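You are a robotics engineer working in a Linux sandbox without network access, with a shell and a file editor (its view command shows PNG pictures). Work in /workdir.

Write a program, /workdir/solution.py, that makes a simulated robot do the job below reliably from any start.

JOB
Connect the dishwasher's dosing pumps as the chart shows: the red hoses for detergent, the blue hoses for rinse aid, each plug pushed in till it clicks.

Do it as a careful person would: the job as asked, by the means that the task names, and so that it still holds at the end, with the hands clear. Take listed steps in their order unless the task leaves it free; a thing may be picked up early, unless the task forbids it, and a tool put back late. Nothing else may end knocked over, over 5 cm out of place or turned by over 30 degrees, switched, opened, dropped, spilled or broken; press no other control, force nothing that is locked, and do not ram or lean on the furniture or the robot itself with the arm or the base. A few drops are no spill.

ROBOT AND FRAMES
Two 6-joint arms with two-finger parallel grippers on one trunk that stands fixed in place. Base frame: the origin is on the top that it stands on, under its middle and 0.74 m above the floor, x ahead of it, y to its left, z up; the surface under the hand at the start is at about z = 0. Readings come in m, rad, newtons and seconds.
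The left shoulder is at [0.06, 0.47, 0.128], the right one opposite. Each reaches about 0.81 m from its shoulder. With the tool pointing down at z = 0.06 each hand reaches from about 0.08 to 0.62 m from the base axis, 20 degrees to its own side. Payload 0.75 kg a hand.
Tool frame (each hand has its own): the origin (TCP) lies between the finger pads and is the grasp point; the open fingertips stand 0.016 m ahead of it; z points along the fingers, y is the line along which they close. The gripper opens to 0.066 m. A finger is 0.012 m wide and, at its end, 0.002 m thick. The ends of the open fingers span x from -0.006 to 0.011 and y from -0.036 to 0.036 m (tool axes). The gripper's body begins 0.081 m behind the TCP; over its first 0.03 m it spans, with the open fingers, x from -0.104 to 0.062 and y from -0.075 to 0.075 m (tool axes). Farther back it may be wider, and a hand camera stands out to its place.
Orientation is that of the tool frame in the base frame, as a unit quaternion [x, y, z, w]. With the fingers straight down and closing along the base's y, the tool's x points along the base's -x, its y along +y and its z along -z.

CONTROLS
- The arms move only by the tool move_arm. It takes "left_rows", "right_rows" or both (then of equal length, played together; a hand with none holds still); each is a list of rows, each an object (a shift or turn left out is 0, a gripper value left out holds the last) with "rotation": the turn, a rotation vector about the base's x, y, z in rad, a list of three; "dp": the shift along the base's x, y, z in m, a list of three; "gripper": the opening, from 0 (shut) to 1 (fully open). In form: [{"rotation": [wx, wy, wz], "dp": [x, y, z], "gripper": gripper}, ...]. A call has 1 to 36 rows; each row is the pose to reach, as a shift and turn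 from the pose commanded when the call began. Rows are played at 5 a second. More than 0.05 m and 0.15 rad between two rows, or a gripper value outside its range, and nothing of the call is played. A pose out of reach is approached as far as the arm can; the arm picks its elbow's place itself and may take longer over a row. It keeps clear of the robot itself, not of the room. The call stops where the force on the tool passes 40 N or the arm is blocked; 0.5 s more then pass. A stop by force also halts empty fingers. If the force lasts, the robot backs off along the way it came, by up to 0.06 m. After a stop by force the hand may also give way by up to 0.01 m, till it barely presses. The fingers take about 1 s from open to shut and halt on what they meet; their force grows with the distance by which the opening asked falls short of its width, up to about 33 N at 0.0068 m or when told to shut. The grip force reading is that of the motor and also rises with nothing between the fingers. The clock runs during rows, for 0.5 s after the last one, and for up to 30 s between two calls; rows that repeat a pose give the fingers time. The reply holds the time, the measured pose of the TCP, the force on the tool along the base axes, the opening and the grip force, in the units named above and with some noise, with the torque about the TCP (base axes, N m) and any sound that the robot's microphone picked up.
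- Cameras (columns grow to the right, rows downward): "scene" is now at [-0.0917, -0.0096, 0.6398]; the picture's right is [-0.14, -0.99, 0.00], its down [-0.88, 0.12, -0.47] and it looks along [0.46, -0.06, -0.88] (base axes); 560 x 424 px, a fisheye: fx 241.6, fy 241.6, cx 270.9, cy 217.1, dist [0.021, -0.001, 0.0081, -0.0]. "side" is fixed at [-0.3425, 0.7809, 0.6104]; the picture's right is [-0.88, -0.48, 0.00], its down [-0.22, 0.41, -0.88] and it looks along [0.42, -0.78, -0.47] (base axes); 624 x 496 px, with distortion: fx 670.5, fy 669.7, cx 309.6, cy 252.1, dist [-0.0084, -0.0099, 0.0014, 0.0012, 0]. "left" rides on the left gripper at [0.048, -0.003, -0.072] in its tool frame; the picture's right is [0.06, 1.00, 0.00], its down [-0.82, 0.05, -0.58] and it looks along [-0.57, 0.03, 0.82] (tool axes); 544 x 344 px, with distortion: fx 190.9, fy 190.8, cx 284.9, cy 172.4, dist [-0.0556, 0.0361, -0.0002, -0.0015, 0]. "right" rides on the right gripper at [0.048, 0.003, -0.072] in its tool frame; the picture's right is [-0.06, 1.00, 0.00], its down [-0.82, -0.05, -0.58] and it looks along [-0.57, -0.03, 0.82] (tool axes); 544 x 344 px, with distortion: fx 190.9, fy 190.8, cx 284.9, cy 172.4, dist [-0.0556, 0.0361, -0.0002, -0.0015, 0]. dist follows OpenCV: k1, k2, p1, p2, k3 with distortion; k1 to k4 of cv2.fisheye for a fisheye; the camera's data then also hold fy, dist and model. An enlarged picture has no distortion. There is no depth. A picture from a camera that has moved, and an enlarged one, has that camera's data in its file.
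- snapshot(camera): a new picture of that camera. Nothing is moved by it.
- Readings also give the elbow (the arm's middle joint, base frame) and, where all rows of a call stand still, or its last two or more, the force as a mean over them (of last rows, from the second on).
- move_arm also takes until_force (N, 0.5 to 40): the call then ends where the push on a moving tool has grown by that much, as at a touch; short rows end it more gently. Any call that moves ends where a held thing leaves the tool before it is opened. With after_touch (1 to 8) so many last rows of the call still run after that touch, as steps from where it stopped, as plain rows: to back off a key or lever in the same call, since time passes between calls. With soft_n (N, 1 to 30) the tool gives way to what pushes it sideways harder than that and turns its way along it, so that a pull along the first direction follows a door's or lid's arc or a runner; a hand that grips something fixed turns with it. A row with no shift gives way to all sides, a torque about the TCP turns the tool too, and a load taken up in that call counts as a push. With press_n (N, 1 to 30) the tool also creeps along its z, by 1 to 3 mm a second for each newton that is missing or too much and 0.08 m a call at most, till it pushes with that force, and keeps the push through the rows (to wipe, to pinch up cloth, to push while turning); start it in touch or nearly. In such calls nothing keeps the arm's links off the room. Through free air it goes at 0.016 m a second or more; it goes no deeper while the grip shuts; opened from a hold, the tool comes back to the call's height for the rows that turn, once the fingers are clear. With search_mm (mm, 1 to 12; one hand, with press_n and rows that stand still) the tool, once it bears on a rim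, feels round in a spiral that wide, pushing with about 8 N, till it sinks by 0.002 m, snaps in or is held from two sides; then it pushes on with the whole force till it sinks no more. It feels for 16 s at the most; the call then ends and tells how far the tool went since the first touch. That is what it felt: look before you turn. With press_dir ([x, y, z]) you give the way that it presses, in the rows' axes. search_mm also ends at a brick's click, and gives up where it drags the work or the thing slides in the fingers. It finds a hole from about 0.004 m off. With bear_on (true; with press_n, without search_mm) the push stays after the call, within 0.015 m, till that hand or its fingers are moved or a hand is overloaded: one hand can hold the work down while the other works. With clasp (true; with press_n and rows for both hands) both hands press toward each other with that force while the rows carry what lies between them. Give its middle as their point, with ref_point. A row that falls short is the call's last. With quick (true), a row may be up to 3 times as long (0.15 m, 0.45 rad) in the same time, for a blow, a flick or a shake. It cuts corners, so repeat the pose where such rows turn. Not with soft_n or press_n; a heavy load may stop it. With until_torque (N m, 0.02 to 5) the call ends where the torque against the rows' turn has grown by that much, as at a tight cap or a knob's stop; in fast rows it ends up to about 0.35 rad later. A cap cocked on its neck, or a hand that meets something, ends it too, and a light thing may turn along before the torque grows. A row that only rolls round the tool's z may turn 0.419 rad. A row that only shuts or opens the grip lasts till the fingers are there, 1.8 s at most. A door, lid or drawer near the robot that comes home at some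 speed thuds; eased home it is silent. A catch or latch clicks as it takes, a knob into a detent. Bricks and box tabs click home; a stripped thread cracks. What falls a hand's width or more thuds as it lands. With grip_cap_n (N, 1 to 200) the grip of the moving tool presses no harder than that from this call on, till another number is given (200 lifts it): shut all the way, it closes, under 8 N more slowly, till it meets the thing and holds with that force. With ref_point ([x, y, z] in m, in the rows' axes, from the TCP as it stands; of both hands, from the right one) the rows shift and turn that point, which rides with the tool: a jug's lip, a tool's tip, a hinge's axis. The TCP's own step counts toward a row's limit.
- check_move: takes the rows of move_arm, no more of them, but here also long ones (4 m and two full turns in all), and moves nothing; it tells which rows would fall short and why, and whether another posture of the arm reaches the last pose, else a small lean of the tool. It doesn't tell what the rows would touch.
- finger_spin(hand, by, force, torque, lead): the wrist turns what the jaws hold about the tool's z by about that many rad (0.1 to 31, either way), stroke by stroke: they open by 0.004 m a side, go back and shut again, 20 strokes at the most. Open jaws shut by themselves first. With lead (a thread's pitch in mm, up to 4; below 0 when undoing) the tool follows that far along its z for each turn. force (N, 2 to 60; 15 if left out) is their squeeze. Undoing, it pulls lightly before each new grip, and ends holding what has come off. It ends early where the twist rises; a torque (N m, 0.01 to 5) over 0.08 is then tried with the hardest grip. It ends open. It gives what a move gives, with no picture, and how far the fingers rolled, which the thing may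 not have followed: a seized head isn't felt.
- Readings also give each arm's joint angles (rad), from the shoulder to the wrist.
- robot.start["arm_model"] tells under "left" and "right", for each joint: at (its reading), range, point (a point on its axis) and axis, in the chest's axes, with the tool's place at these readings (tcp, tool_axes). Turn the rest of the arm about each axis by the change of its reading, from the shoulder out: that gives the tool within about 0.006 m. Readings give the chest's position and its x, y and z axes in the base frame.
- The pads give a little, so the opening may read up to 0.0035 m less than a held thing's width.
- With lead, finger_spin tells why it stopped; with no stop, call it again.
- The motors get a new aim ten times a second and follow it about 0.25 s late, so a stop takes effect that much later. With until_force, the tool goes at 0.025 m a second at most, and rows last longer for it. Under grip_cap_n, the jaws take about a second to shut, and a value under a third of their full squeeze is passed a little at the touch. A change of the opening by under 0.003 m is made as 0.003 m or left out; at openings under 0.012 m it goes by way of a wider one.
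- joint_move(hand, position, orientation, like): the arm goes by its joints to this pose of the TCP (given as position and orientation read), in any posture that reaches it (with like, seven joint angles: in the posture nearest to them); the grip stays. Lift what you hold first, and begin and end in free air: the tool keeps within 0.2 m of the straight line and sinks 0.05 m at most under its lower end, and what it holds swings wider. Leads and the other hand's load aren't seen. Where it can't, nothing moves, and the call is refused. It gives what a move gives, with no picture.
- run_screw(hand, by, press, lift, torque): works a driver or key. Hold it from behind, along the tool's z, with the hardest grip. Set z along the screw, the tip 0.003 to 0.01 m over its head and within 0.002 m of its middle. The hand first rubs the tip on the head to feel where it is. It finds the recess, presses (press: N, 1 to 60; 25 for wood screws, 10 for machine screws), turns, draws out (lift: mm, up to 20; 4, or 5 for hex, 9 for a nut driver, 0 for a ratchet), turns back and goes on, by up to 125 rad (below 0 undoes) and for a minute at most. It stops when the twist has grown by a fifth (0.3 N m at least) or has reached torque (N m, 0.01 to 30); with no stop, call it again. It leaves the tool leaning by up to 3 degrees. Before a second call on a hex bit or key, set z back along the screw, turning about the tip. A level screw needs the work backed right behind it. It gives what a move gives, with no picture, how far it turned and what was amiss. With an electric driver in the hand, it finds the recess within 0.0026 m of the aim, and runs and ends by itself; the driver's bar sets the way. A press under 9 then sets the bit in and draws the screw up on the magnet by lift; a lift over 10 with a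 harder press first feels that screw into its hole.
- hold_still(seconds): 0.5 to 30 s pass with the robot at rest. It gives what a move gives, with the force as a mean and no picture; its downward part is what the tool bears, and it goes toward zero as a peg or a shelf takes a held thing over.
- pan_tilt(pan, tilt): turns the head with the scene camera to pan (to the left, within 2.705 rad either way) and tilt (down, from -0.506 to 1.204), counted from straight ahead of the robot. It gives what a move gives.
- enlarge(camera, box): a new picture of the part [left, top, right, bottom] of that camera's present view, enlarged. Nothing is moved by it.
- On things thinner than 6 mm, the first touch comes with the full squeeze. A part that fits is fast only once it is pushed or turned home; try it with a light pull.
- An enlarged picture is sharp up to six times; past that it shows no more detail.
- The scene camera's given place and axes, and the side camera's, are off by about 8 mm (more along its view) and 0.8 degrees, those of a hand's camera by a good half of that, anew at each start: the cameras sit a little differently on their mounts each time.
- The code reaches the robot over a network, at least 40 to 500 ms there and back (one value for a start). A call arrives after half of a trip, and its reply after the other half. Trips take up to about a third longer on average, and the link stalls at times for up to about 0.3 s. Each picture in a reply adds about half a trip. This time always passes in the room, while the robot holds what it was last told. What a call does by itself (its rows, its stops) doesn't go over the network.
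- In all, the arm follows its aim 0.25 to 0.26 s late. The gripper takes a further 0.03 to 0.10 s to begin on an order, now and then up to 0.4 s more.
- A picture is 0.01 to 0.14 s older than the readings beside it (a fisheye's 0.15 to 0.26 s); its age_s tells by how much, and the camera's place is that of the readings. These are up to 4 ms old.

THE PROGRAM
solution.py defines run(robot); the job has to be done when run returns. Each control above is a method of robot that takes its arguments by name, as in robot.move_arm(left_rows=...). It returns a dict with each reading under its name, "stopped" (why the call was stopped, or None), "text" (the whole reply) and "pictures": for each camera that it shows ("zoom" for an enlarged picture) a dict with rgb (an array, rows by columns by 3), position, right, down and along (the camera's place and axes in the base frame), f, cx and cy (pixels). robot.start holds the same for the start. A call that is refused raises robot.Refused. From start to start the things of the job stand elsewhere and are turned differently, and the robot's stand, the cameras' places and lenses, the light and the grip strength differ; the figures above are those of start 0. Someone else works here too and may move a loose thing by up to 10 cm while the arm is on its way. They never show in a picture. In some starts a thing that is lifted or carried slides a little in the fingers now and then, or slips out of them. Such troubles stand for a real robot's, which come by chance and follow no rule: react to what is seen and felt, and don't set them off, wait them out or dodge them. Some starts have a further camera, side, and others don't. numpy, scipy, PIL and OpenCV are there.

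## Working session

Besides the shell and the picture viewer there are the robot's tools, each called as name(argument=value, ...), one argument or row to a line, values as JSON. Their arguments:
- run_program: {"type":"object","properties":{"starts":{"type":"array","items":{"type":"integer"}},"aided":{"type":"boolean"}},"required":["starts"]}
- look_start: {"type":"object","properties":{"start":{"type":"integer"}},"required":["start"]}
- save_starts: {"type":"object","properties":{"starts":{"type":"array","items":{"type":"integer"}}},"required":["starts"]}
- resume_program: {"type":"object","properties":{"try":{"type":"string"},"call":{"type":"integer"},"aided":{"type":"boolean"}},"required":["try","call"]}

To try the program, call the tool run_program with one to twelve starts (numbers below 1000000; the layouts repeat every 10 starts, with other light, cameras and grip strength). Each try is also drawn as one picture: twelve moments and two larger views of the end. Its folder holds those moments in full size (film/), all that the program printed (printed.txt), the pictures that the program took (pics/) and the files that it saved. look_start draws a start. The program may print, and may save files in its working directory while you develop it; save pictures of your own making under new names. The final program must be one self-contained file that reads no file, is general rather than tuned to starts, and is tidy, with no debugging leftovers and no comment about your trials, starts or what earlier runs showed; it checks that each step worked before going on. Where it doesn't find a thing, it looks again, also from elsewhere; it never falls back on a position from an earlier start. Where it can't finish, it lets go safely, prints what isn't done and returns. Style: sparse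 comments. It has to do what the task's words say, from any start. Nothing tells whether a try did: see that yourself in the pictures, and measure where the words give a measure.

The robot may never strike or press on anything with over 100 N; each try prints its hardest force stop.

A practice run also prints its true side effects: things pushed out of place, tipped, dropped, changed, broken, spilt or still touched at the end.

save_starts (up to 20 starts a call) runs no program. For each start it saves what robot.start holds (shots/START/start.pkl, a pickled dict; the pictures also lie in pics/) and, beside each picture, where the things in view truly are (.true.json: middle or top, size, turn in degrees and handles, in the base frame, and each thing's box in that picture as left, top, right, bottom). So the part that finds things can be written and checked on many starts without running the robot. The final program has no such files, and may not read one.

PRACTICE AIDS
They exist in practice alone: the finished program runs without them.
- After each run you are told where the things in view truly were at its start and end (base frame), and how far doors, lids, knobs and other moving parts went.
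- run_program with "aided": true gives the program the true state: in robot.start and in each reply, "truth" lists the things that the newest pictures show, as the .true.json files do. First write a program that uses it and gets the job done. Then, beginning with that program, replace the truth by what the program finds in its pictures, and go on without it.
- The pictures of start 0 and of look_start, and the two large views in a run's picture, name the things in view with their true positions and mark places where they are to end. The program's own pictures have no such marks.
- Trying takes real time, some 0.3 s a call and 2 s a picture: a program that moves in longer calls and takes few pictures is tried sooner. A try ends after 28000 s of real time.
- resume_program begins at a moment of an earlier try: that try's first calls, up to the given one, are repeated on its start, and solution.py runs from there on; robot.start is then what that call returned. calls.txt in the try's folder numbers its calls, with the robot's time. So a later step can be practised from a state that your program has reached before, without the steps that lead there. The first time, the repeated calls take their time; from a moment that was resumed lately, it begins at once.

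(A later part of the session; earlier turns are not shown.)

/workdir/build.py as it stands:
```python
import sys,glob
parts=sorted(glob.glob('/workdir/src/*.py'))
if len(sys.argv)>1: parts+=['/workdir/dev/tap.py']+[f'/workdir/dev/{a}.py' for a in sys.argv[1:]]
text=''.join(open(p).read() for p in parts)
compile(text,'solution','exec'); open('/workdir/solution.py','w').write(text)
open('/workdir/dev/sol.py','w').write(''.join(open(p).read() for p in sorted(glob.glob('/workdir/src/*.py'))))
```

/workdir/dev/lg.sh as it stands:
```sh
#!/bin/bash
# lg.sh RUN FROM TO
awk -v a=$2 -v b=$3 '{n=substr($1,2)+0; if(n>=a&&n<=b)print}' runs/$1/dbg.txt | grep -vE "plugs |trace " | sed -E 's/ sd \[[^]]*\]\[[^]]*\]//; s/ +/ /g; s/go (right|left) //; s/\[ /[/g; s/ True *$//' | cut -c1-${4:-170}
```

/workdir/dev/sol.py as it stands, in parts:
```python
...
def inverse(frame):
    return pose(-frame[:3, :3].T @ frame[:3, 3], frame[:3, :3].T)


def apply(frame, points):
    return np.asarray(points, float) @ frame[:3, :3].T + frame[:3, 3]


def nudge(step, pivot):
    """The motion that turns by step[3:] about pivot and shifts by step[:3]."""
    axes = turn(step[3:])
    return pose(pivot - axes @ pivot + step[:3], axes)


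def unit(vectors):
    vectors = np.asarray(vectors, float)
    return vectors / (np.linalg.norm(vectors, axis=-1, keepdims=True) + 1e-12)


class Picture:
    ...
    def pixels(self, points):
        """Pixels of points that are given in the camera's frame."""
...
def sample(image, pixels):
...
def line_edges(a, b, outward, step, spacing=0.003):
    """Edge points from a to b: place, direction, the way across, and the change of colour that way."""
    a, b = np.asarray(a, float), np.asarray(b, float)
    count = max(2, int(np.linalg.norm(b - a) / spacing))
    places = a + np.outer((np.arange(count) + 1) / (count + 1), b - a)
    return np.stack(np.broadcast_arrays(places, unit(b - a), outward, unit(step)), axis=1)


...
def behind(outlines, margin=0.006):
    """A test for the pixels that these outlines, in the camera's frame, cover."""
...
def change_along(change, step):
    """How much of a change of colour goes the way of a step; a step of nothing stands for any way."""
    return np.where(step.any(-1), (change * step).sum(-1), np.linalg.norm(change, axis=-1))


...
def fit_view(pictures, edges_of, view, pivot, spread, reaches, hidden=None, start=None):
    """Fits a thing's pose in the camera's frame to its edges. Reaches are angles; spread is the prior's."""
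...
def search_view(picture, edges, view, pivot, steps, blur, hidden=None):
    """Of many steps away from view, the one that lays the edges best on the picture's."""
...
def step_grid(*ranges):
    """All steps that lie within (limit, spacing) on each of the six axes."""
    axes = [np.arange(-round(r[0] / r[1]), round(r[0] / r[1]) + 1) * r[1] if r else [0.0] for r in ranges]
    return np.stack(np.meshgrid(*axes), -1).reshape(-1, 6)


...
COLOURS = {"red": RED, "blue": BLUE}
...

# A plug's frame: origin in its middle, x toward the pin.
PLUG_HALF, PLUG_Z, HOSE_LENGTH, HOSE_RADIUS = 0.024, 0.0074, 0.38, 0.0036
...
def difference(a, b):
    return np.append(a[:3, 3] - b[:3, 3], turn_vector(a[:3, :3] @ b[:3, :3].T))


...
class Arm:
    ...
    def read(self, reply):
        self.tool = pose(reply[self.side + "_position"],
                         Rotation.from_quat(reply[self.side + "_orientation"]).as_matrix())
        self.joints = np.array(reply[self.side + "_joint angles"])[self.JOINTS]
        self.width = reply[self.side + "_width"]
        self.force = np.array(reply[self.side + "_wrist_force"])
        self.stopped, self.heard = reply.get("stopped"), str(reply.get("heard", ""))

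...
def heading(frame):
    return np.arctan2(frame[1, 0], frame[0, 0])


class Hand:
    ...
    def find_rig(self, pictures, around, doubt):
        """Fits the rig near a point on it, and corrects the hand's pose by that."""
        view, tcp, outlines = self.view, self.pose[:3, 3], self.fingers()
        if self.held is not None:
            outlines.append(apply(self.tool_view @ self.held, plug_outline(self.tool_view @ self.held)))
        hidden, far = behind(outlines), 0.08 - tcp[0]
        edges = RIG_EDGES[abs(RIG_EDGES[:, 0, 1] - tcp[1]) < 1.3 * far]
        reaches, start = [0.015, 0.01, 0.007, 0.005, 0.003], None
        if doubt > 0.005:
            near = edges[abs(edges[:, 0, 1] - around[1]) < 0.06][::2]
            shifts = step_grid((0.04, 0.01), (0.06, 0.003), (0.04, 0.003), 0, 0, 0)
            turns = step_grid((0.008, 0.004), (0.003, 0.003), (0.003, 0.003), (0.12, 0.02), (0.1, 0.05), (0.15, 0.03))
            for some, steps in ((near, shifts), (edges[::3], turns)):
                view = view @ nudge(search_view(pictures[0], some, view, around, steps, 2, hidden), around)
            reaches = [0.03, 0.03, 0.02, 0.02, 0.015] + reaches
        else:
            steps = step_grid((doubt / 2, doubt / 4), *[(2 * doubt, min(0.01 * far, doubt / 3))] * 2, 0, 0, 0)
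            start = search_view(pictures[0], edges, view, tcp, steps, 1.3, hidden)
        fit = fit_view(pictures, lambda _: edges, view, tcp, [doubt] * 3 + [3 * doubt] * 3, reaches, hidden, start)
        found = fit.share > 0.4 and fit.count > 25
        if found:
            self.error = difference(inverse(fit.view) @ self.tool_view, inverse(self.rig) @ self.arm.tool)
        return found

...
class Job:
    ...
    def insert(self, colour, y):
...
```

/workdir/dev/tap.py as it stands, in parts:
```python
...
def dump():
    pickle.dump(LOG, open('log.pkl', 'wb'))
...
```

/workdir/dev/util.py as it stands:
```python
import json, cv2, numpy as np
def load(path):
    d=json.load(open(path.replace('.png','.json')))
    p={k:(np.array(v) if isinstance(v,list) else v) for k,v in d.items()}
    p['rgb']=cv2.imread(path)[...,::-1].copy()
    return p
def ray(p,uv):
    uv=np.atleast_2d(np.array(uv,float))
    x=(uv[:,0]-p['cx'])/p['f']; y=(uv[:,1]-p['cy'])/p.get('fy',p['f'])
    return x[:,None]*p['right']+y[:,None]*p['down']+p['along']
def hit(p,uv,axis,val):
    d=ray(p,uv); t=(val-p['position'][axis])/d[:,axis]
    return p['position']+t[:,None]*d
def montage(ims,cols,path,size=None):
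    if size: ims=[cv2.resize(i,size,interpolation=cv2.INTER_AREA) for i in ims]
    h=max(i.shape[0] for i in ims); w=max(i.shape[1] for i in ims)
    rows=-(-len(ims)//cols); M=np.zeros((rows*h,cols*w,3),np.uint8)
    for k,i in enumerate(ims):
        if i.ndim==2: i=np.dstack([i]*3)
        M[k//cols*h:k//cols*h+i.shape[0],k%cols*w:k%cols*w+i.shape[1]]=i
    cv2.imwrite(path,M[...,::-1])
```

View /workdir/pics/a1.png

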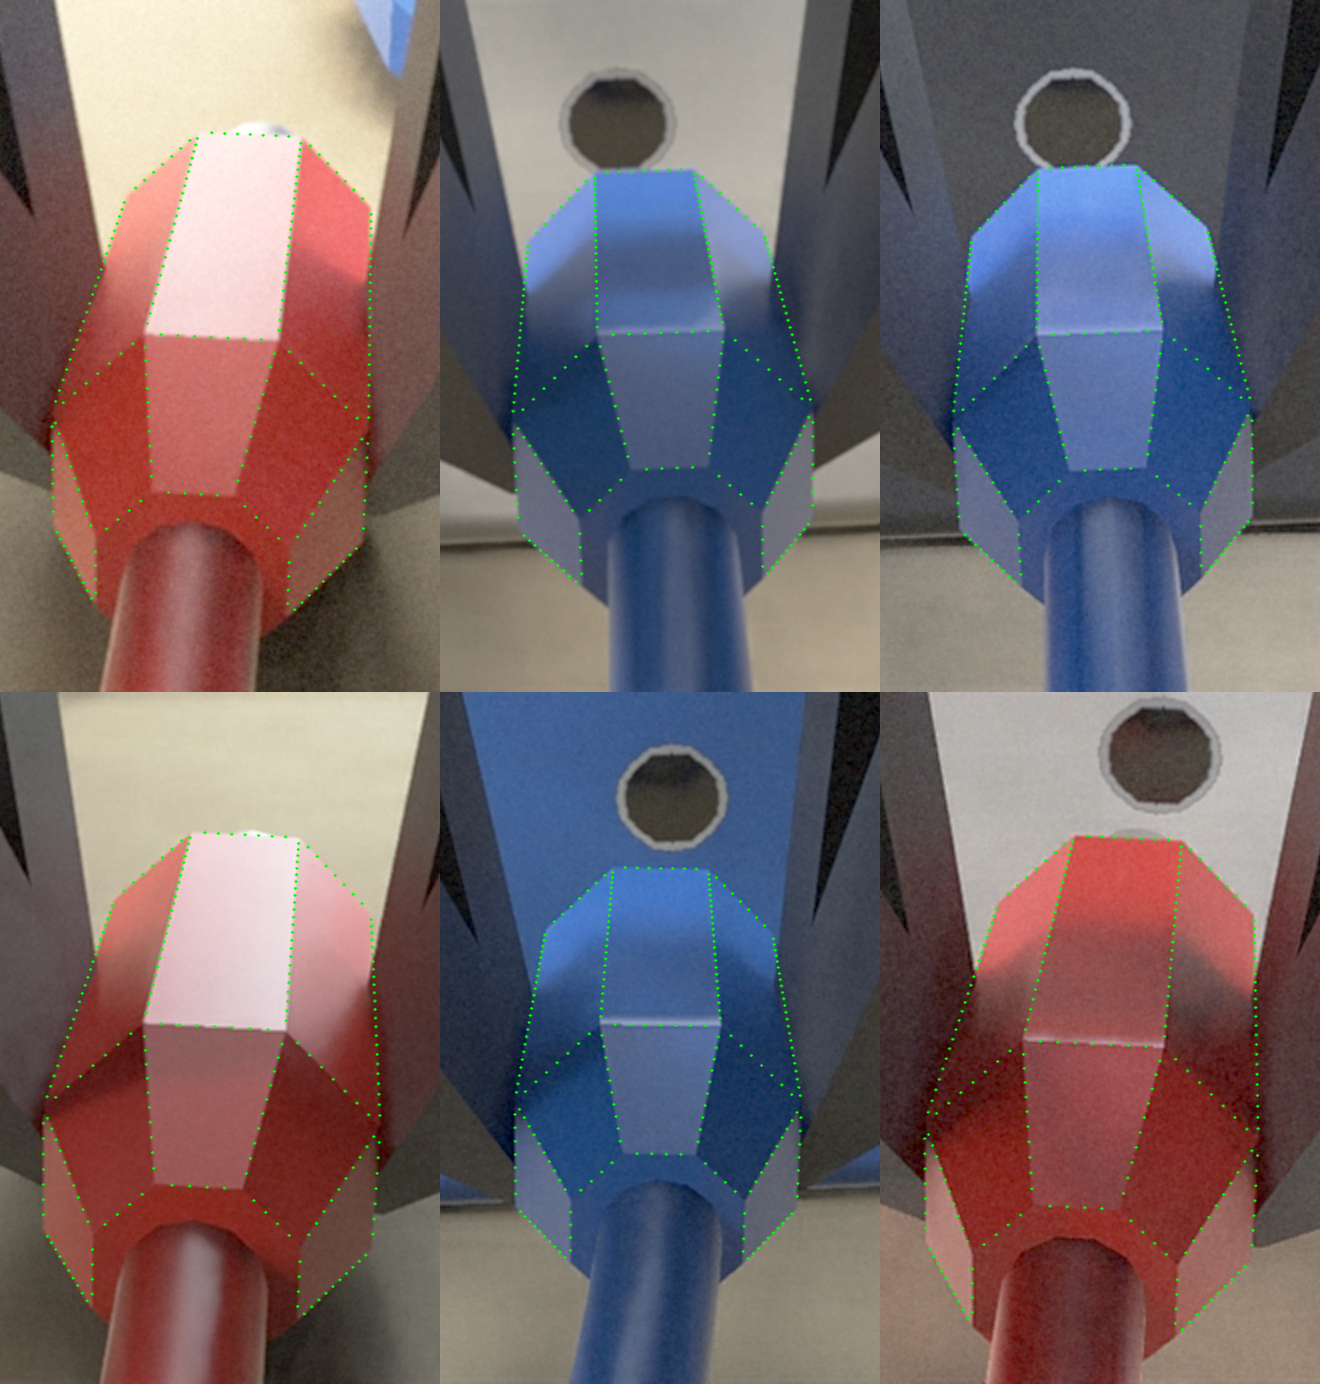

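```bash
cd /workdir && python3 - <<'E'
p='src/b_models.py'; s=open(p).read()
i=s.index("# A plug's frame")
s=s[:i]+'''# A plug's frame: origin in its middle, x toward the pin. Its body is three eight-cornered rings.
PLUG_HALF, PLUG_Z, HOSE_LENGTH, HOSE_RADIUS = 0.024, 0.0074, 0.38, 0.0036
PLUG_RINGS = np.array([[[x, r * np.cos(a), r * np.sin(a)] for a in np.pi / 8 * np.arange(1, 16, 2)]
                       for x, r in ((-0.024, 0.0045), (-0.016, 0.008), (0.01, 0.008))])


def plug_outline(view):
    corners = apply(view, PLUG_RINGS.reshape(-1, 3))
    return corners[cv2.convexHull(np.float32(1000 * corners[:, :2] / corners[:, 2:]), returnPoints=False)[:, 0]]


def plug_edges(view, colour):
    """The edges of the facets in sight; across the outline the colour also grows paler."""
    rings, beside, eye = PLUG_RINGS, np.roll(PLUG_RINGS, -1, 1), inverse(view)[:3, 3]
    normals = np.cross(beside[:-1] - rings[:-1], rings[1:] - rings[:-1])
    shown = np.vstack([[eye[0] < -PLUG_HALF] * 8, ((eye - rings[:-1]) * normals).sum(-1) > 0, [False] * 8])
    lines = [(rings[k, i], beside[k, i], shown[k, i], shown[k + 1, i]) for k, i in np.ndindex(3, 8)]
    lines += [(rings[k, i], rings[k + 1, i], shown[k + 1, i - 1], shown[k + 1, i]) for k, i in np.ndindex(2, 8)]
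    edges = []
    for a, b, one, other in lines:
        under_hose = a[2] + b[2] < -0.005 and abs(a[1] + b[1]) < 0.009
        steps = [np.zeros(3)] + [COLOURS[colour].mean() - COLOURS[colour]] * int(one != other)
        if (one or other) and not under_hose:
            edges += [line_edges(a, b, unit(a + b + 0.012 * X), step, 0.001) for step in steps]
    return np.concatenate(edges)
'''
open(p,'w').write(s)
p='src/d_hand.py'; s=open(p).read()
s=s.replace("outlines.append(apply(self.tool_view @ self.held, plug_outline(self.tool_view @ self.held)))","outlines.append(plug_outline(self.tool_view @ self.held))")
open(p,'w').write(s)
E
python3 build.py dbg && cat > dev/q3.py <<'E'
import sys,pickle,time; sys.path.insert(0,'dev')
from util import *
from sol import *
np.set_printoptions(precision=2,suppress=True,linewidth=200)
D=sum((pickle.load(open(f'dev/d020_{s}.pkl','rb')) for s in (0,5,6,9)),[])
PL=[d for d in D if d['kind']=='plug']
def find(d,pic,guess,spread,search):
    view,hidden,origin=d['view']@guess,behind(d['fingers'],0),np.zeros(3)
    start=search_view(pic,plug_edges(view,d['colour']),view,origin,step_grid(*search),0.007*pic.focal[0],hidden)
    fit=fit_view([pic],lambda v:plug_edges(v,d['colour']),view,origin,spread,[0.025,0.015,0.01,0.005,0.005],hidden,start)
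    return inverse(d['view'])@fit.view,fit
if __name__=='__main__':
  seen=set(); R=[]; t=time.time()
  for d in PL:
    if d['file'] in seen: continue
    seen.add(d['file']); pic=Picture(load(d['file'])); sp=list(d['spread']); sp[3]=0.06
    o,f=find(d,pic,d['guess'],sp,d['search']); d['new']=o; d['share']=f.share; d['sd']=f.doubt; R.append(d)
  print(time.time()-t,len(R))
  pickle.dump(R,open('dev/q3.pkl','wb'))
  for held in (True,False):
    for ok in (True,False):
        S=[d for d in R if (d['held'] is not None)==held and (d['out'] is not None)==ok]
        if S: print(held,ok,len(S),np.sort([d['share'] for d in S])[[0,1,2,3,len(S)//2,-1]], np.median([d['sd'] for d in S],0)*1000)
E
python3 dev/q3.py
```

```text
26.872110843658447 289
True True 115 [0.71 0.73 0.74 0.75 0.91 0.96] [0.23 0.03 0.1  5.15 3.03 1.58]
True False 38 [0.66 0.67 0.67 0.68 0.74 0.83] [0.24 0.04 0.12 5.26 3.39 1.85]
False True 136 [0.68 0.7  0.7  0.71 0.86 0.94] [0.15 0.02 0.09 3.76 2.77 1.29]
```

```bash
cd /workdir && cat > dev/q4.py <<'E'
import sys,pickle,time; sys.path.insert(0,'dev')
from q3 import *
R=pickle.load(open('dev/q3.pkl','rb'))
RG=[d for d in D if d['kind']=='rig' and d['held'] is not None]
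print(RG[0].keys())
rows=[]
for g in RG:
    c=[d for d in R if d['s']==g['s'] and 0<g['i']-d['i']<=1]
    if not c: continue
    d=c[-1]; held=inverse(d['pose'])@d['new']
    x0=0.25 if g['s']==6 else 0.3
    y=g['around'][1]
    for name,h in (('old',g['held']),('new',held)):
        p=g['after']@h
        T=[t for t in g['truth'] if 'plug' in t['name']]; t=min(T,key=lambda t:np.linalg.norm(np.array(t['centre'])-[x0,.02,0]-p[:3,3]))
        e=(p[:3,3]+[x0,.02,0]-t['centre'])*1000
        rows.append((name,g['s'],round(y,3),e,np.degrees(np.arcsin(p[2,0])),t['tilt']-90,np.degrees(heading(p)),t['yaw']+90,p[0,3]))
for name in('old','new'):
    S=[r for r in rows if r[0]==name]; E=np.array([r[3] for r in S]); print(name,len(S),E.mean(0),E.std(0))
    for y in sorted(set(r[2] for r in S)):
        Q=[r for r in S if r[2]==y]; print('  ',y,len(Q),np.mean([r[3] for r in Q],0),np.std([r[3] for r in Q],0),'pitch',np.mean([r[4:8] for r in Q],0))
    for s in (0,5,6,9):
        Q=[r for r in S if r[1]==s]; print('  s',s,len(Q),np.mean([r[3] for r in Q],0),np.std([r[3] for r in Q],0))
rng=np.random.default_rng(0)
for held in (True,False):
    S=[d for d in R if (d['held'] is not None)==held][::4]; out=[]; fp=[]
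    for d in S:
        pic=Picture(load(d['file']))
        if held:
            st=rng.uniform(-1,1,6)*[.008,.0005,.003,.03,.2,.03]; search=[(0.012,0.001),(0.001,0.001),(0.006,0.001),0,(0.3,0.04),0]; sp=[.006,.0005,.003,.06,.075,.015]
        else:
            st=rng.uniform(-1,1,6)*[.012,.012,.002,.03,.03,.15]; search=[(0.016,0.002)]*2+[0,0,0,(.15,.05)]; sp=[.008,.008,.003,.06,.015,.08]
        o,f=find(d,pic,d['new']@nudge(st,np.zeros(3)),sp,search); e=difference(o,d['new']); out.append((np.linalg.norm(e[:3])*1000,f.share))
        if not held:
            o,f=find(d,pic,d['new']@nudge(np.array([.0,.03*rng.choice([-1,1]),0,0,0,0]),np.zeros(3)),sp,[(.004,.002)]*2+search[2:]); fp.append((f.share,f.count))
    print(held,np.array(out).T); print(np.array(fp).T)
E
python3 dev/q4.py
```

```text
dict_keys(['kind', 's', 'i', 'file', 'around', 'doubt', 'view', 'held', 'tool_view', 'width', 'truth', 'pose', 'side', 'out', 'after'])
old 57 [17.85  0.09  0.92] [23.92  0.43  0.5 ]
   -0.33 10 [35.34  0.02  1.01] [23.32  0.36  0.34] pitch [-0.71 -0.2  -0.2  -0.3 ]
   -0.199 6 [17.06 -0.3   1.03] [22.93  0.25  0.5 ] pitch [-0.27  0.   -0.01 -0.5 ]
   -0.145 6 [16.36  0.09  1.3 ] [23.27  0.24  0.34] pitch [-0.02  0.5   0.01 59.5 ]
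   -0.03 9 [11.51 -0.    0.6 ] [20.78  0.64  0.32] pitch [ 0.21  0.11  0.23 -0.22]
   0.03 8 [12.87  0.16  0.53] [21.57  0.34  0.3 ] pitch [-0.4  -0.12 -0.06  0.38]
   0.145 8 [12.63  0.08  0.95] [22.52  0.26  0.66] pitch [-0.21  0.25  0.14  0.5 ]
   0.199 10 [15.62  0.41  1.13] [22.84  0.34  0.44] pitch [-0.05  1.2   0.04  0.3 ]
  s 0 0 nan nan
  s 5 0 nan nan
  s 6 0 nan nan
  s 9 0 nan nan
new 57 [17.52  0.1   0.85] [23.84  0.43  0.47]
   -0.33 10 [35.14  0.05  0.89] [23.09  0.36  0.29] pitch [-1.02 -0.2  -0.31 -0.3 ]
   -0.199 6 [16.33 -0.24  1.15] [23.05  0.3   0.52] pitch [-0.98  0.   -0.09 -0.5 ]
   -0.145 6 [16.04  0.09  1.24] [23.27  0.25  0.32] pitch [-0.41  0.5  -0.   59.5 ]
   -0.03 9 [11.31 -0.03  0.48] [20.72  0.65  0.29] pitch [-0.14  0.11  0.18 -0.22]
   0.03 8 [12.65  0.19  0.37] [21.63  0.35  0.3 ] pitch [-0.52 -0.12 -0.01  0.38]
   0.145 8 [12.14  0.06  0.94] [21.85  0.28  0.41] pitch [-0.8   0.25  0.28  0.5 ]
   0.199 10 [15.27  0.42  1.04] [22.92  0.32  0.44] pitch [-0.3   1.2   0.12  0.3 ]
  s 0 0 nan nan
  s 5 0 nan nan
  s 6 0 nan nan
  s 9 0 nan nan
True [[12.7   0.01 15.52  9.49 12.87  0.03 11.36  2.28  0.03  0.01  0.07  0.04  5.88  6.73  0.05 13.19  3.01 18.76  0.03 11.37  2.58 13.11  0.02 14.29  0.02  0.01  7.36  3.16 10.26 13.31 18.61  0.01
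   0.    0.03  5.99  1.31 13.75  0.03 16.27]
 [ 0.23  0.92  0.64  0.26  0.11  0.75  0.05  0.3   0.7   0.94  0.94  0.91  0.68  0.58  0.88  0.46  0.68  0.17  0.8   0.47  0.68  0.46  0.75  0.27  0.77  0.9   0.49  0.44  0.37  0.17  0.14  0.77
   0.87  0.86  0.37  0.36  0.23  0.92  0.15]]
[]
False [[0.04 0.06 0.02 0.07 0.03 0.06 0.06 0.08 0.03 0.06 0.04 0.02 0.12 0.   0.06 0.08 0.01 0.07 0.03 0.01 0.05 0.06 0.05 0.02 0.07 0.04 0.05 0.05 0.06 0.11 0.05 0.01 0.01 0.01]
 [0.82 0.71 0.87 0.88 0.88 0.77 0.76 0.9  0.85 0.9  0.88 0.89 0.93 0.85 0.85 0.87 0.91 0.94 0.85 0.9  0.92 0.78 0.91 0.91 0.89 0.76 0.9  0.76 0.85 0.75 0.74 0.9  0.75 0.68]]
[[ 0.01  0.04  0.    0.    0.    0.    0.01  0.01  0.02  0.07  0.02  0.01  0.02  0.02  0.03  0.01  0.    0.05  0.02  0.    0.01  0.03  0.01  0.01  0.    0.    0.04  0.02  0.17  0.03  0.04  0.
   0.01  0.  ]
 [ 2.56 12.53  0.38  0.4   0.2   0.97  3.7   1.88  6.29 24.36  8.23  1.94  7.69  7.34  8.54  3.    0.17 15.71  5.47  1.48  2.7   9.14  4.59  3.01  1.15  0.39 12.6   6.31 57.23  7.6  12.65  0.39
   4.02  0.38]]
numpy/_core/fromnumeric.py:3860: RuntimeWarning: Mean of empty slice.
  return _methods._mean(a, axis=axis, dtype=dtype,
numpy/_core/_methods.py:144: RuntimeWarning: invalid value encountered in scalar divide
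  ret = ret.dtype.type(ret / rcount)
numpy/_core/_methods.py:222: RuntimeWarning: Degrees of freedom <= 0 for slice
  ret = _var(a, axis=axis, dtype=dtype, out=out, ddof=ddof,
numpy/_core/_methods.py:180: RuntimeWarning: invalid value encountered in divide
  arrmean = um.true_divide(arrmean, div, out=arrmean,
numpy/_core/_methods.py:214: RuntimeWarning: invalid value encountered in scalar divide
  ret = ret.dtype.type(ret / rcount)
```

```bash
cd /workdir && cat > dev/q4.py <<'E'
import sys,pickle,time; sys.path.insert(0,'dev')
from q3 import *
R=pickle.load(open('dev/q3.pkl','rb'))
RG=[d for d in D if d['kind']=='rig' and d['held'] is not None]
rows=[]
for g in RG:
    c=[d for d in R if d['s']==g['s'] and 0<g['i']-d['i']<=1]
    if not c: continue
    d=c[-1]; held=inverse(d['pose'])@d['new']
    x0=0.25 if int(g['s'])==6 else 0.3
    y=g['around'][1]
    p=g['after']@held
    T=[t for t in g['truth'] if 'plug' in t['name']]; t=min(T,key=lambda t:np.linalg.norm(np.array(t['centre'])-[x0,.02,0]-p[:3,3]))
    e=(p[:3,3]+[x0,.02,0]-t['centre'])*1000
    rows.append((int(g['s']),round(y,3),e,np.degrees(np.arcsin(p[2,0])),t['tilt']-90,np.degrees(heading(p)),t['yaw']+90,p[0,3]))
S=rows; E=np.array([r[2] for r in S]); print(len(S),E.mean(0),E.std(0))
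for y in sorted(set(r[1] for r in S)):
    Q=[r for r in S if r[1]==y]; print('  ',y,len(Q),np.mean([r[2] for r in Q],0),np.std([r[2] for r in Q],0))
for s in (0,5,6,9):
    Q=[r for r in S if r[0]==s]; print('  s',s,len(Q),np.mean([r[2] for r in Q],0),np.std([r[2] for r in Q],0))
rng=np.random.default_rng(0)
S=[d for d in R if (d['held'] is not None)][::4][:12]; ims=[]
for d in S:
    pic=Picture(load(d['file']))
    st=rng.uniform(-1,1,6)*[.008,.0005,.003,.03,.2,.03]; search=[(0.012,0.001),(0.001,0.001),(0.006,0.001),0,(0.3,0.04),0]; sp=[.006,.0005,.003,.06,.075,.015]
    guess=d['new']@nudge(st,np.zeros(3)); view=d['view']@guess
    start=search_view(pic,plug_edges(view,d['colour']),view,np.zeros(3),step_grid(*search),0.007*pic.focal[0],behind(d['fingers'],0))
    print(st*1000,start*1000)
    v=view@nudge(start,np.zeros(3)); im=(255*(pic.rgb/255)**0.6).astype('u1')
    for u in pic.pixels(apply(v,plug_edges(view,d['colour'])[:,0])): cv2.circle(im,tuple(np.round(u).astype(int)),1,(0,255,0),-1)
    ims.append(im[::-1,::-1][:,130:414])
montage(ims,6,'pics/a.png')
E
python3 dev/q4.py
```

```text
57 [-0.03  0.1   0.85] [0.64 0.43 0.47]
   -0.33 10 [0.14 0.05 0.89] [0.38 0.36 0.29]
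   -0.199 6 [-0.33 -0.24  1.15] [0.59 0.3  0.52]
   -0.145 6 [-0.62  0.09  1.24] [0.41 0.25 0.32]
   -0.03 9 [ 0.2  -0.03  0.48] [0.98 0.65 0.29]
   0.03 8 [0.15 0.19 0.37] [0.5  0.35 0.3 ]
   0.145 8 [-0.36  0.06  0.94] [0.49 0.28 0.41]
   0.199 10 [0.27 0.42 1.04] [0.32 0.32 0.44]
  s 0 15 [-0.19  0.01  0.89] [0.34 0.32 0.38]
  s 5 12 [-0.25  0.29  1.02] [0.54 0.28 0.59]
  s 6 20 [-0.07  0.03  0.77] [0.59 0.38 0.47]
  s 9 10 [0.59 0.13 0.74] [0.82 0.67 0.38]
[  2.19  -0.23  -2.75 -29.01 125.31  24.77] [ 12.   0.   1.   0. 280.   0.]
[  1.71   0.23   0.26  26.1  126.34 -29.84] [  10.    1.   -4.    0. -320.    0.]
[  5.72  -0.47   1.38 -19.46 145.27   2.49] [ 12.   1.  -3.   0. 240.   0.]
[ -3.2   -0.08  -2.83 -22.54  68.25   8.83] [ 12.   0.   3.   0. 240.   0.]
[ 1.85 -0.12  2.98 28.85 74.22  9.03] [ 12.   1.  -1.   0. 320.   0.]
[  3.02  -0.11  -2.19  13.29  10.14 -11.39] [  12.   -1.   -3.    0. -320.    0.]
[ -0.23   0.39   2.6   -8.53  28.61 -10.69] [ 11.   0.  -1.   0. 320.   0.]
[   1.51   -0.16   -0.65   23.42 -109.14    7.39] [   8.    0.   -5.    0. -320.    0.]
[ -6.66   0.33   1.72 -15.64 150.59 -26.49] [  12.    1.   -3.    0. -320.    0.]
[  -2.62   -0.35   -0.3    17.78 -107.74  -26.88] [ 12.   1.  -5.   0. -80.   0.]
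[ -1.53  -0.3   -2.46   4.82 -80.52  10.32] [  8.   1.  -1.   0. -40.   0.]
[ -4.81   0.44  -0.81 -23.67  51.64  25.63] [  11.    1.   -2.    0. -160.    0.]
```

View /workdir/pics/a.png

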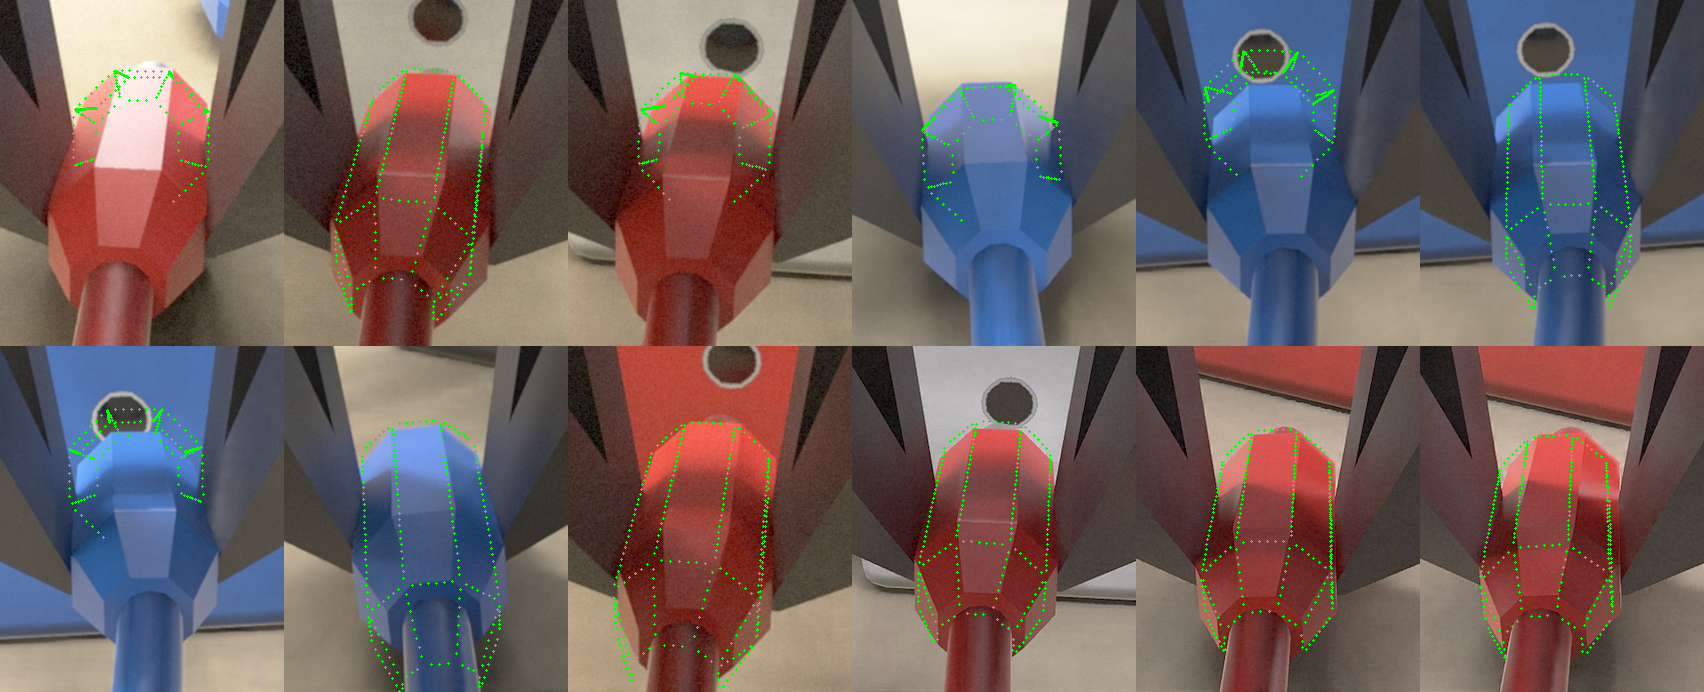

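```bash
cd /workdir && cat > dev/q5.py <<'E'
import sys,pickle,time; sys.path.insert(0,'dev')
from q3 import *
import sol
R=pickle.load(open('dev/q3.pkl','rb'))
def search_view(picture, edges, view, pivot, steps, blur, hidden=None,top=0.15):
    logs = np.log(cv2.GaussianBlur(picture.rgb, (0, 0), blur) + 20)
    at = picture.pixels(apply(view, edges[:, 0]))
    along, out = (picture.pixels(apply(view, edges[:, 0] + 1e-4 * edges[:, i])) - at for i in (1, 2))
    normal = unit(along)[:, ::-1] * [1, -1]
    normal *= blur * np.sign((normal * out).sum(1))[:, None]
    tang=normal[:,::-1]*[1,-1]
    scores = []
    for some in np.array_split(steps, len(steps) // 500 + 1):
        turned = Rotation.from_rotvec(some[:, 3:]).as_matrix()
        places = (edges[:, 0] - pivot) @ turned.transpose(0, 2, 1) + pivot + some[:, None, :3]
        at = picture.pixels(apply(view, places))
        contrast = change_along(sample(logs, at + normal) - sample(logs, at - normal), edges[:, 3])
        if TAN: contrast -= np.linalg.norm(sample(logs, at + tang) - sample(logs, at - tang),axis=-1)
        scores.append((np.clip(contrast, -top, top)).sum(1))
    return steps[np.concatenate(scores).argmax()]
for TAN,top,blur in ((0,0.4,.007),(0,0.1,.007),(1,0.4,.007),(1,0.1,.007),(1,0.1,.004)):
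    rng=np.random.default_rng(0); out=[]
    for d in [d for d in R if (d['held'] is not None)][::5]:
        pic=Picture(load(d['file']))
        st=rng.uniform(-1,1,6)*[.008,.0004,.003,.03,.2,.02]; search=[(0.01,0.0015),(0.001,0.001),(0.004,0.001),0,(0.24,0.06),0]; sp=[.006,.0005,.003,.06,.075,.015]
        view=d['view']@d['new']@nudge(st,np.zeros(3)); o=np.zeros(3)
        start=search_view(pic,plug_edges(view,d['colour'])[::2],view,o,step_grid(*search),blur*pic.focal[0],None,top)
        f=fit_view([pic],lambda v:plug_edges(v,d['colour']),view,o,sp,[0.025,0.025,0.015,0.015,0.01,0.005,0.005],None,start)
        e=difference(inverse(d['view'])@f.view,d['new']); out.append((np.linalg.norm(e[:3])*1000,f.share))
    out=np.array(out); ok=out[:,0]<0.6; print(TAN,top,blur,ok.sum(),len(ok),out[ok,1].min(),out[~ok].T)
E
time python3 dev/q5.py
```

```text
0 0.4 0.007 26 31 0.6081182199986885 [[9.4  1.12 8.28 9.3  3.92]
 [0.39 0.45 0.35 0.57 0.37]]
0 0.1 0.007 30 31 0.6081182199986885 [[6.16]
 [0.32]]
1 0.4 0.007 25 31 0.639036142436592 [[14.43 13.5   1.12 12.19  7.6  11.77]
 [ 0.12  0.14  0.45  0.19  0.41  0.21]]
1 0.1 0.007 27 31 0.6082583425194329 [[12.64  1.14 12.64  7.41]
 [ 0.19  0.44  0.15  0.28]]
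1 0.1 0.004 31 31 0.6081182199986885 []
real	0m22.710s
user	0m21.889s
sys	0m0.987s
```

```bash
cd /workdir && sed -i 's/^for TAN,top,blur in .*/for TAN,top,blur in ((0,0.1,.004),(0,0.06,.004),(0,0.06,.006),(1,0.1,.004),(1,0.06,.004)):/; s/\[::5\]/[1::2]/' dev/q5.py && time python3 dev/q5.py
```

```text
0 0.1 0.004 75 76 0.6101958744232598 [[5.54]
 [0.29]]
0 0.06 0.004 71 76 0.6103612803038317 [[4.95 2.38 6.11 5.47 1.57]
 [0.29 0.27 0.32 0.32 0.31]]
0 0.06 0.006 70 76 0.6101958744232598 [[2.94 4.77 6.35 2.45 2.8  1.64]
 [0.26 0.29 0.28 0.35 0.26 0.32]]
1 0.1 0.004 75 76 0.6005304632357595 [[2.45]
 [0.35]]
1 0.06 0.004 75 76 0.6005304632357595 [[4.67]
 [0.36]]
real	0m53.327s
user	0m50.841s
sys	0m2.578s
```

```bash
cd /workdir && grep -h "fingers" runs/0{15,16,17,18,19,20}*/dbg.txt | cut -c1-120; grep -h "DRAW" runs/020*/dbg.txt; for s in 0 5 6 9; do echo; cat runs/020_start$s/printed.txt | tail -3; done
```

```text
[8] fingers True (share 0.82 n 179 sd [0.2 0.3 0.2][0.2 0.1 0.1])
[10] fingers True (share 0.86 n 194 sd [0.2 0.4 0.2][0.2 0.1 0.1])
[8] fingers True (share 0.84 n 189 sd [0.2 0.3 0.2][0.2 0.1 0.1])
[10] fingers True (share 0.85 n 191 sd [0.2 0.3 0.2][0.1 0.1 0.1])
[8] fingers True (share 0.84 n 182 sd [0.2 0.4 0.2][0.2 0.1 0.1])
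[10] fingers True (share 0.88 n 170 sd [0.1 0.3 0.1][0.2 0.1 0.1])
[8] fingers True (share 0.80 n 192 sd [0.2 0.3 0.2][0.2 0.1 0.1])
[10] fingers True (share 0.85 n 187 sd [0.2 0.4 0.2][0.2 0.1 0.1])
[8] fingers True (share 0.84 n 182 sd [0.2 0.4 0.2][0.2 0.1 0.1])
[10] fingers True (share 0.88 n 170 sd [0.1 0.3 0.1][0.2 0.1 0.1])
[8] fingers True (share 0.82 n 179 sd [0.2 0.3 0.2][0.2 0.1 0.1])
[10] fingers True (share 0.86 n 194 sd [0.2 0.4 0.2][0.2 0.1 0.1])
[8] fingers True (share 0.81 n 195 sd [0.2 0.3 0.2][0.1 0.1 0.1])
[10] fingers True (share 0.85 n 187 sd [0.2 0.4 0.2][0.2 0.1 0.1])
[8] fingers True (share 0.85 n 178 sd [0.1 0.3 0.1][0.2 0.1 0.1])
[10] fingers True (share 0.80 n 178 sd [0.2 0.4 0.2][0.2 0.2 0.1])
[8] fingers True (share 0.82 n 170 sd [0.1 0.3 0.2][0.2 0.1 0.1])
[10] fingers True (share 0.64 n 125 sd [0.2 0.6 0.5][0.2 0.2 0.3])
[156] DRAW [-82.  340.    7.4][ 0.  0. 42.] 0.0175
[168] DRAW [-85.  344.    7.4][ 0.  0. 42.] 0.0205
[177] DRAW [-87.  348.    7.4][ 0.  0. 42.] 0.0186
[189] DRAW [-89.  352.    7.4][ 0.  0. 42.] 0.0133
[286] DRAW [ -72.  -332.     7.4][  0.   0. -48.] 0.0049
[301] DRAW [ -76.  -310.     7.4][  0.   0. -42.] 0.0049
[456] DRAW [-94.  359.    7.4][ 0.  0. 48.] 0.0152
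[471] DRAW [-99.  363.    7.4][ 0.  0. 48.] 0.0296
[483] DRAW [-99.  363.    7.4][ 0.  0. 48.] 0.0198
[496] DRAW [-101.   366.     7.4][ 0.  0. 48.] 0.0046
[547] DRAW [-47.  298.    7.4][ 0.  0. 24.] 0.03
[111] DRAW [-41.  302.    7.4][ 0.  0. 24.] 0.0048
[121] DRAW [-44.  315.    7.4][ 0.  0. 30.] 0.0048
[131] DRAW [-57.  327.    7.4][ 0.  0. 36.] 0.0048
[384] DRAW [-139.  -261.     7.4][ 0.  0. -6.] 0.0044
[435] DRAW [-54.  308.    7.4][ 0.  0. 30.] 0.0048
[484] DRAW [-55.  307.    7.4][ 0.  0. 30.] 0.005
[530] DRAW [-50.  310.    7.4][ 0.  0. 30.] 0.0048
[315] DRAW [-29.  271.    7.4][ 0.  0. 12.] 0.0047
[327] DRAW [-36.  293.    7.4][ 0.  0. 24.] 0.0052
[473] DRAW [ -58.  -279.     7.4][  0.   0. -30.] 0.0205
[528] DRAW [ -58.  -277.     7.4][  0.   0. -30.] 0.0299
[580] DRAW [-31.  274.    7.4][ 0.  0. 12.] 0.0047
[302] DRAW [-48.  296.    7.4][ 0.  0. 24.] 0.0301
[420] DRAW [-49.  298.    7.4][ 0.  0. 24.] 0.0216
[430] DRAW [-49.  305.    7.4][ 0.  0. 24.] 0.029
[457] DRAW [-112.  -211.     7.4][0. 0. 0.] 0.0297
[491] DRAW [-109.  -283.     7.4][0. 0. 0.] 0.0294

|26:0.03+|69:0.145+|108:0.199+|149:draw0.33|161:draw0.33|173:draw0.33|182:draw0.33|194:-0.145+|238:-0.33 NOINS|259:-0.33 NOINS|278:draw-0.33|291:draw-0.33|306:-0.33 NOINS|324:-0.33 NOINS|346:-0.33 NOINS|368:-0.199+|408:-0.03+|449:draw0.33|461:draw0.33|476:draw0.33|488:draw0.33|501:0.33 NOINS|520:0.33 NOINS|540:draw0.33

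|26:0.199+|65:0.33 NOINS|87:0.33 NOINS|106:draw0.33|116:draw0.33|126:draw0.33|136:0.33 NOINS|156:0.33 NOINS|176:0.03+|220:0.145+|260:-0.03+|301:-0.199+|342:0.33 NOINS|361:0.33 NOINS|379:draw-0.145|389:-0.145+|430:draw0.33|440:0.33 NOINS|458:0.33 NOINS|477:draw0.33|489:0.33 NOINS|507:0.33 NOINS|525:draw0.33|535:0.33 NOINS

|26:-0.03+|66:-0.199+|105:0.03+|148:0.145+|190:0.33 NOINS|208:0.199j+|267:0.33 NOINS|289:0.33 NOINS|309:draw0.33|320:draw0.33|332:-0.145+|375:-0.33 NOINS|398:-0.33 NOINS|422:-0.33 NOINS|446:0.33 NOINS|465:draw-0.33|478:-0.33 NOINS|500:-0.33 NOINS|523:draw-0.33|533:-0.33 NOINS|554:-0.33 NOINS|575:draw0.33|585:0.33 NOINS|608:0.33 NOPICK

|26:-0.145 NOPICK|41:-0.33 NOPICK|52:0.03+|95:0.145+|135:-0.03 NOINS|161:-0.199 NOPICK|178:0.33 NOINS|196:0.199j+|258:0.33 NOINS|277:0.33 NOINS|296:draw0.33|307:0.33 NOINS|326:0.33 NOINS|346:-0.145 NOPICK|358:-0.33 NOPICK|370:-0.03 NOINS|401:-0.199 NOPICK|415:draw0.33|425:draw0.33|435:0.33 NOINS|453:draw-0.145|462:-0.145 NOPICK|476:-0.145 NOPICK|488:draw-0.33grep: runs/016*/dbg.txt: No such file or directory
grep: runs/017*/dbg.txt: No such file or directory
grep: runs/018*/dbg.txt: No such file or directory
```

```bash
cd /workdir && dev/lg.sh 020_start0 149 160; dev/lg.sh 020_start5 106 135; python3 - <<'E'
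import re,glob,numpy as np
np.set_printoptions(precision=1,suppress=True,linewidth=200)
R=[]
for f in glob.glob('runs/020_start[056]/dbg.txt'):
    for l in open(f):
        m=re.search(r' go \w+ \[(.*?)\] miss \[(.*?)\] F \[(.*?)\]',l)
        if m: R.append(np.concatenate([np.array(g.split(),float) for g in m.groups()]))
R=np.array(R)
for lo,hi in ((-99,8),(8,14),(14,22),(22,60),(60,400)):
    S=R[(R[:,2]>lo)&(R[:,2]<=hi)]; print(lo,hi,len(S),np.percentile(S[:,8],[0,5,25,50,75,95,100]),np.percentile(S[:,5],[0,5,50,95,100]))
E
```

```text
[149] TASKS [(-3.0, 0.0, 'r', '[-82. 340.]', 0.33), (0.55, 0.0, 'b', '[-88. -380.]', -0.33), (0.55, 0.0, 'b', '[-57. -315.]', -0.145), (0.92, 0.0, 'b', '[-53. -22.]', -0.
[150] reaches False [-89.2 333.5 19.2][-52. hort: row 4, 5 (row 4: the arm would meet the robot's body; short by 0.011 m and 0.0 rad; no clear posture reaches the last po
[151] reaches False [-88.3 334.3 19.3][-53. hort: row 4, 5 (row 4: the arm would meet the robot's body; short by 0.011 m and 0.0 rad; no clear posture reaches the last po
[152] reaches False [-90.8 332.1 18.9][-50. hort: row 4, 5 (row 4: the arm would meet the robot's body; short by 0.006 m and 0.0 rad; no clear posture reaches the last po
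[152] SPOT [-70. 280. 0.]
[153] reaches True [-117.5 307. 17.6][- 
[154] [-117.5 307. 47.6] miss [-0.6 2. -2.2] F [1.4 -2. 6.5]
[155] [-117.5 307. 17.6] miss [0.4 0. 1.9] F [-2.6 -2.5 15.9]
[156] DRAW [-82. 340. 7.4][0. 0. 42.] 0.0175
[158] [-130. 300.3 49.5] miss [-0.1 2.4 -1.3] F [1.9 1.3 -10.6]
[159] [-102.9 447.3 300. ] miss [-0.5 -2.1 2.1] F [-5.2 -2.3 -12. ]
[106] TASKS [(-3.0, 0.0, 'r', '[-41. 302.]', 0.33), (0.2, 0.0, 'r', '[-45. 13.]', 0.03), (0.22, 0.0, 'r', '[-39. 85.]', 0.145), (0.25, 0.0, 'b', '[-48. -35.]', -0.03), (0
[106] SPOT [-70. 272. 0.]
[107] reaches True [-85.8 283.2 17.6][-24. 
[108] [-85.8 283.2 47.6] miss [-1.7 2.1 -0.9] F [-2. -1.4 6.7]
[109] [-85.8 283.2 17.6] miss [-0.2 -1.4 -0.1] F [-2. -2.8 6.5]
[111] [-118. 269.1 19.6] miss [0.4 1.8 0.4] F [1.3 -1.9 7.9]
[111] DRAW [-41. 302. 7.4][0. 0. 24.] 0.0048
[113] [-132. 271.8 50.2] miss [0.7 -0.5 -0.6] F [3.2 -1.7 -11.4]
[114] [-118.4 447.4 300. ] miss [-1.4 -0. 1.6] F [-5. -1.8 -11. ]
[116] TASKS [(-3.0, 0.0, 'r', '[-44. 315.]', 0.33), (0.2, 0.0, 'r', '[-45. 13.]', 0.03), (0.22, 0.0, 'r', '[-39. 85.]', 0.145), (0.25, 0.0, 'b', '[-48. -35.]', -0.03), (0
[116] SPOT [-70. 285. 0.]
[117] reaches True [-88.8 292.5 17.6][-32. 
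[118] [-88.8 292.5 47.6] miss [-0.7 0.9 -1.3] F [-0.3 -2.6 6.8]
[119] [-88.8 292.5 17.6] miss [-1.3 -0.8 1. ] F [0.3 -1.3 5.3]
[121] [-119.1 283.1 19.6] miss [3.6 1.5 0.1] F [3.6 -0.8 5.8]
[121] DRAW [-44. 315. 7.4][0. 0. 30.] 0.0048
[123] [-129.8 285.8 50.2] miss [0.7 0.2 1.1] F [3.3 -2. -11.3]
[124] [-118.4 447.4 300. ] miss [-1. -1.5 1.1] F [-3.1 2.9 -10.1]
[126] TASKS [(-3.0, 0.0, 'r', '[-57. 327.]', 0.33), (0.2, 0.0, 'r', '[-45. 13.]', 0.03), (0.22, 0.0, 'r', '[-39. 85.]', 0.145), (0.25, 0.0, 'b', '[-48. -35.]', -0.03), (0
[126] SPOT [-70. 287. 0.]
[127] reaches True [-99.8 297.2 17.6][-39. 
[128] [-99.8 297.2 47.6] miss [-0.2 2. -1.4] F [-1.1 -1.8 6.1]
[129] [-99.8 297.2 17.6] miss [-0.2 -0.1 -0.6] F [-1.6 -1.6 7.1]
[131] [-120.8 281.1 19.6] miss [1.5 1.7 0.9] F [-0.9 0.1 6. ]
[131] DRAW [-57. 327. 7.4][0. 0. 36.] 0.0048
[133] [-133.5 284.2 50.4] miss [0.8 0.2 1. ] F [3.6 -1.5 -10.8]
[134] [-118.4 447.4 300. ] miss [-0.5 -1.7 -0.2] F [-5.4 -2.3 -10.5]Traceback (most recent call last):
  File "<stdin>", line 10, in <module>
    return _quantile_unchecked(
        a, q, axis, out, overwrite_input, method, keepdims, weights)
    return _ureduce(a,
                    func=_quantile_ureduce_func,
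    ...<5 lines>...
                    overwrite_input=overwrite_input,
                    method=method)
    r = func(a, **kwargs)
    result = _quantile(arr,
                       quantiles=q,
    ...<2 lines>...
                       out=out,
                       weights=wgt)
    slices_having_nans = np.isnan(arr[-1, ...])
                                  ~~~^^^^^^^^^
IndexError: index -1 is out of bounds for axis 0 with size 0
```

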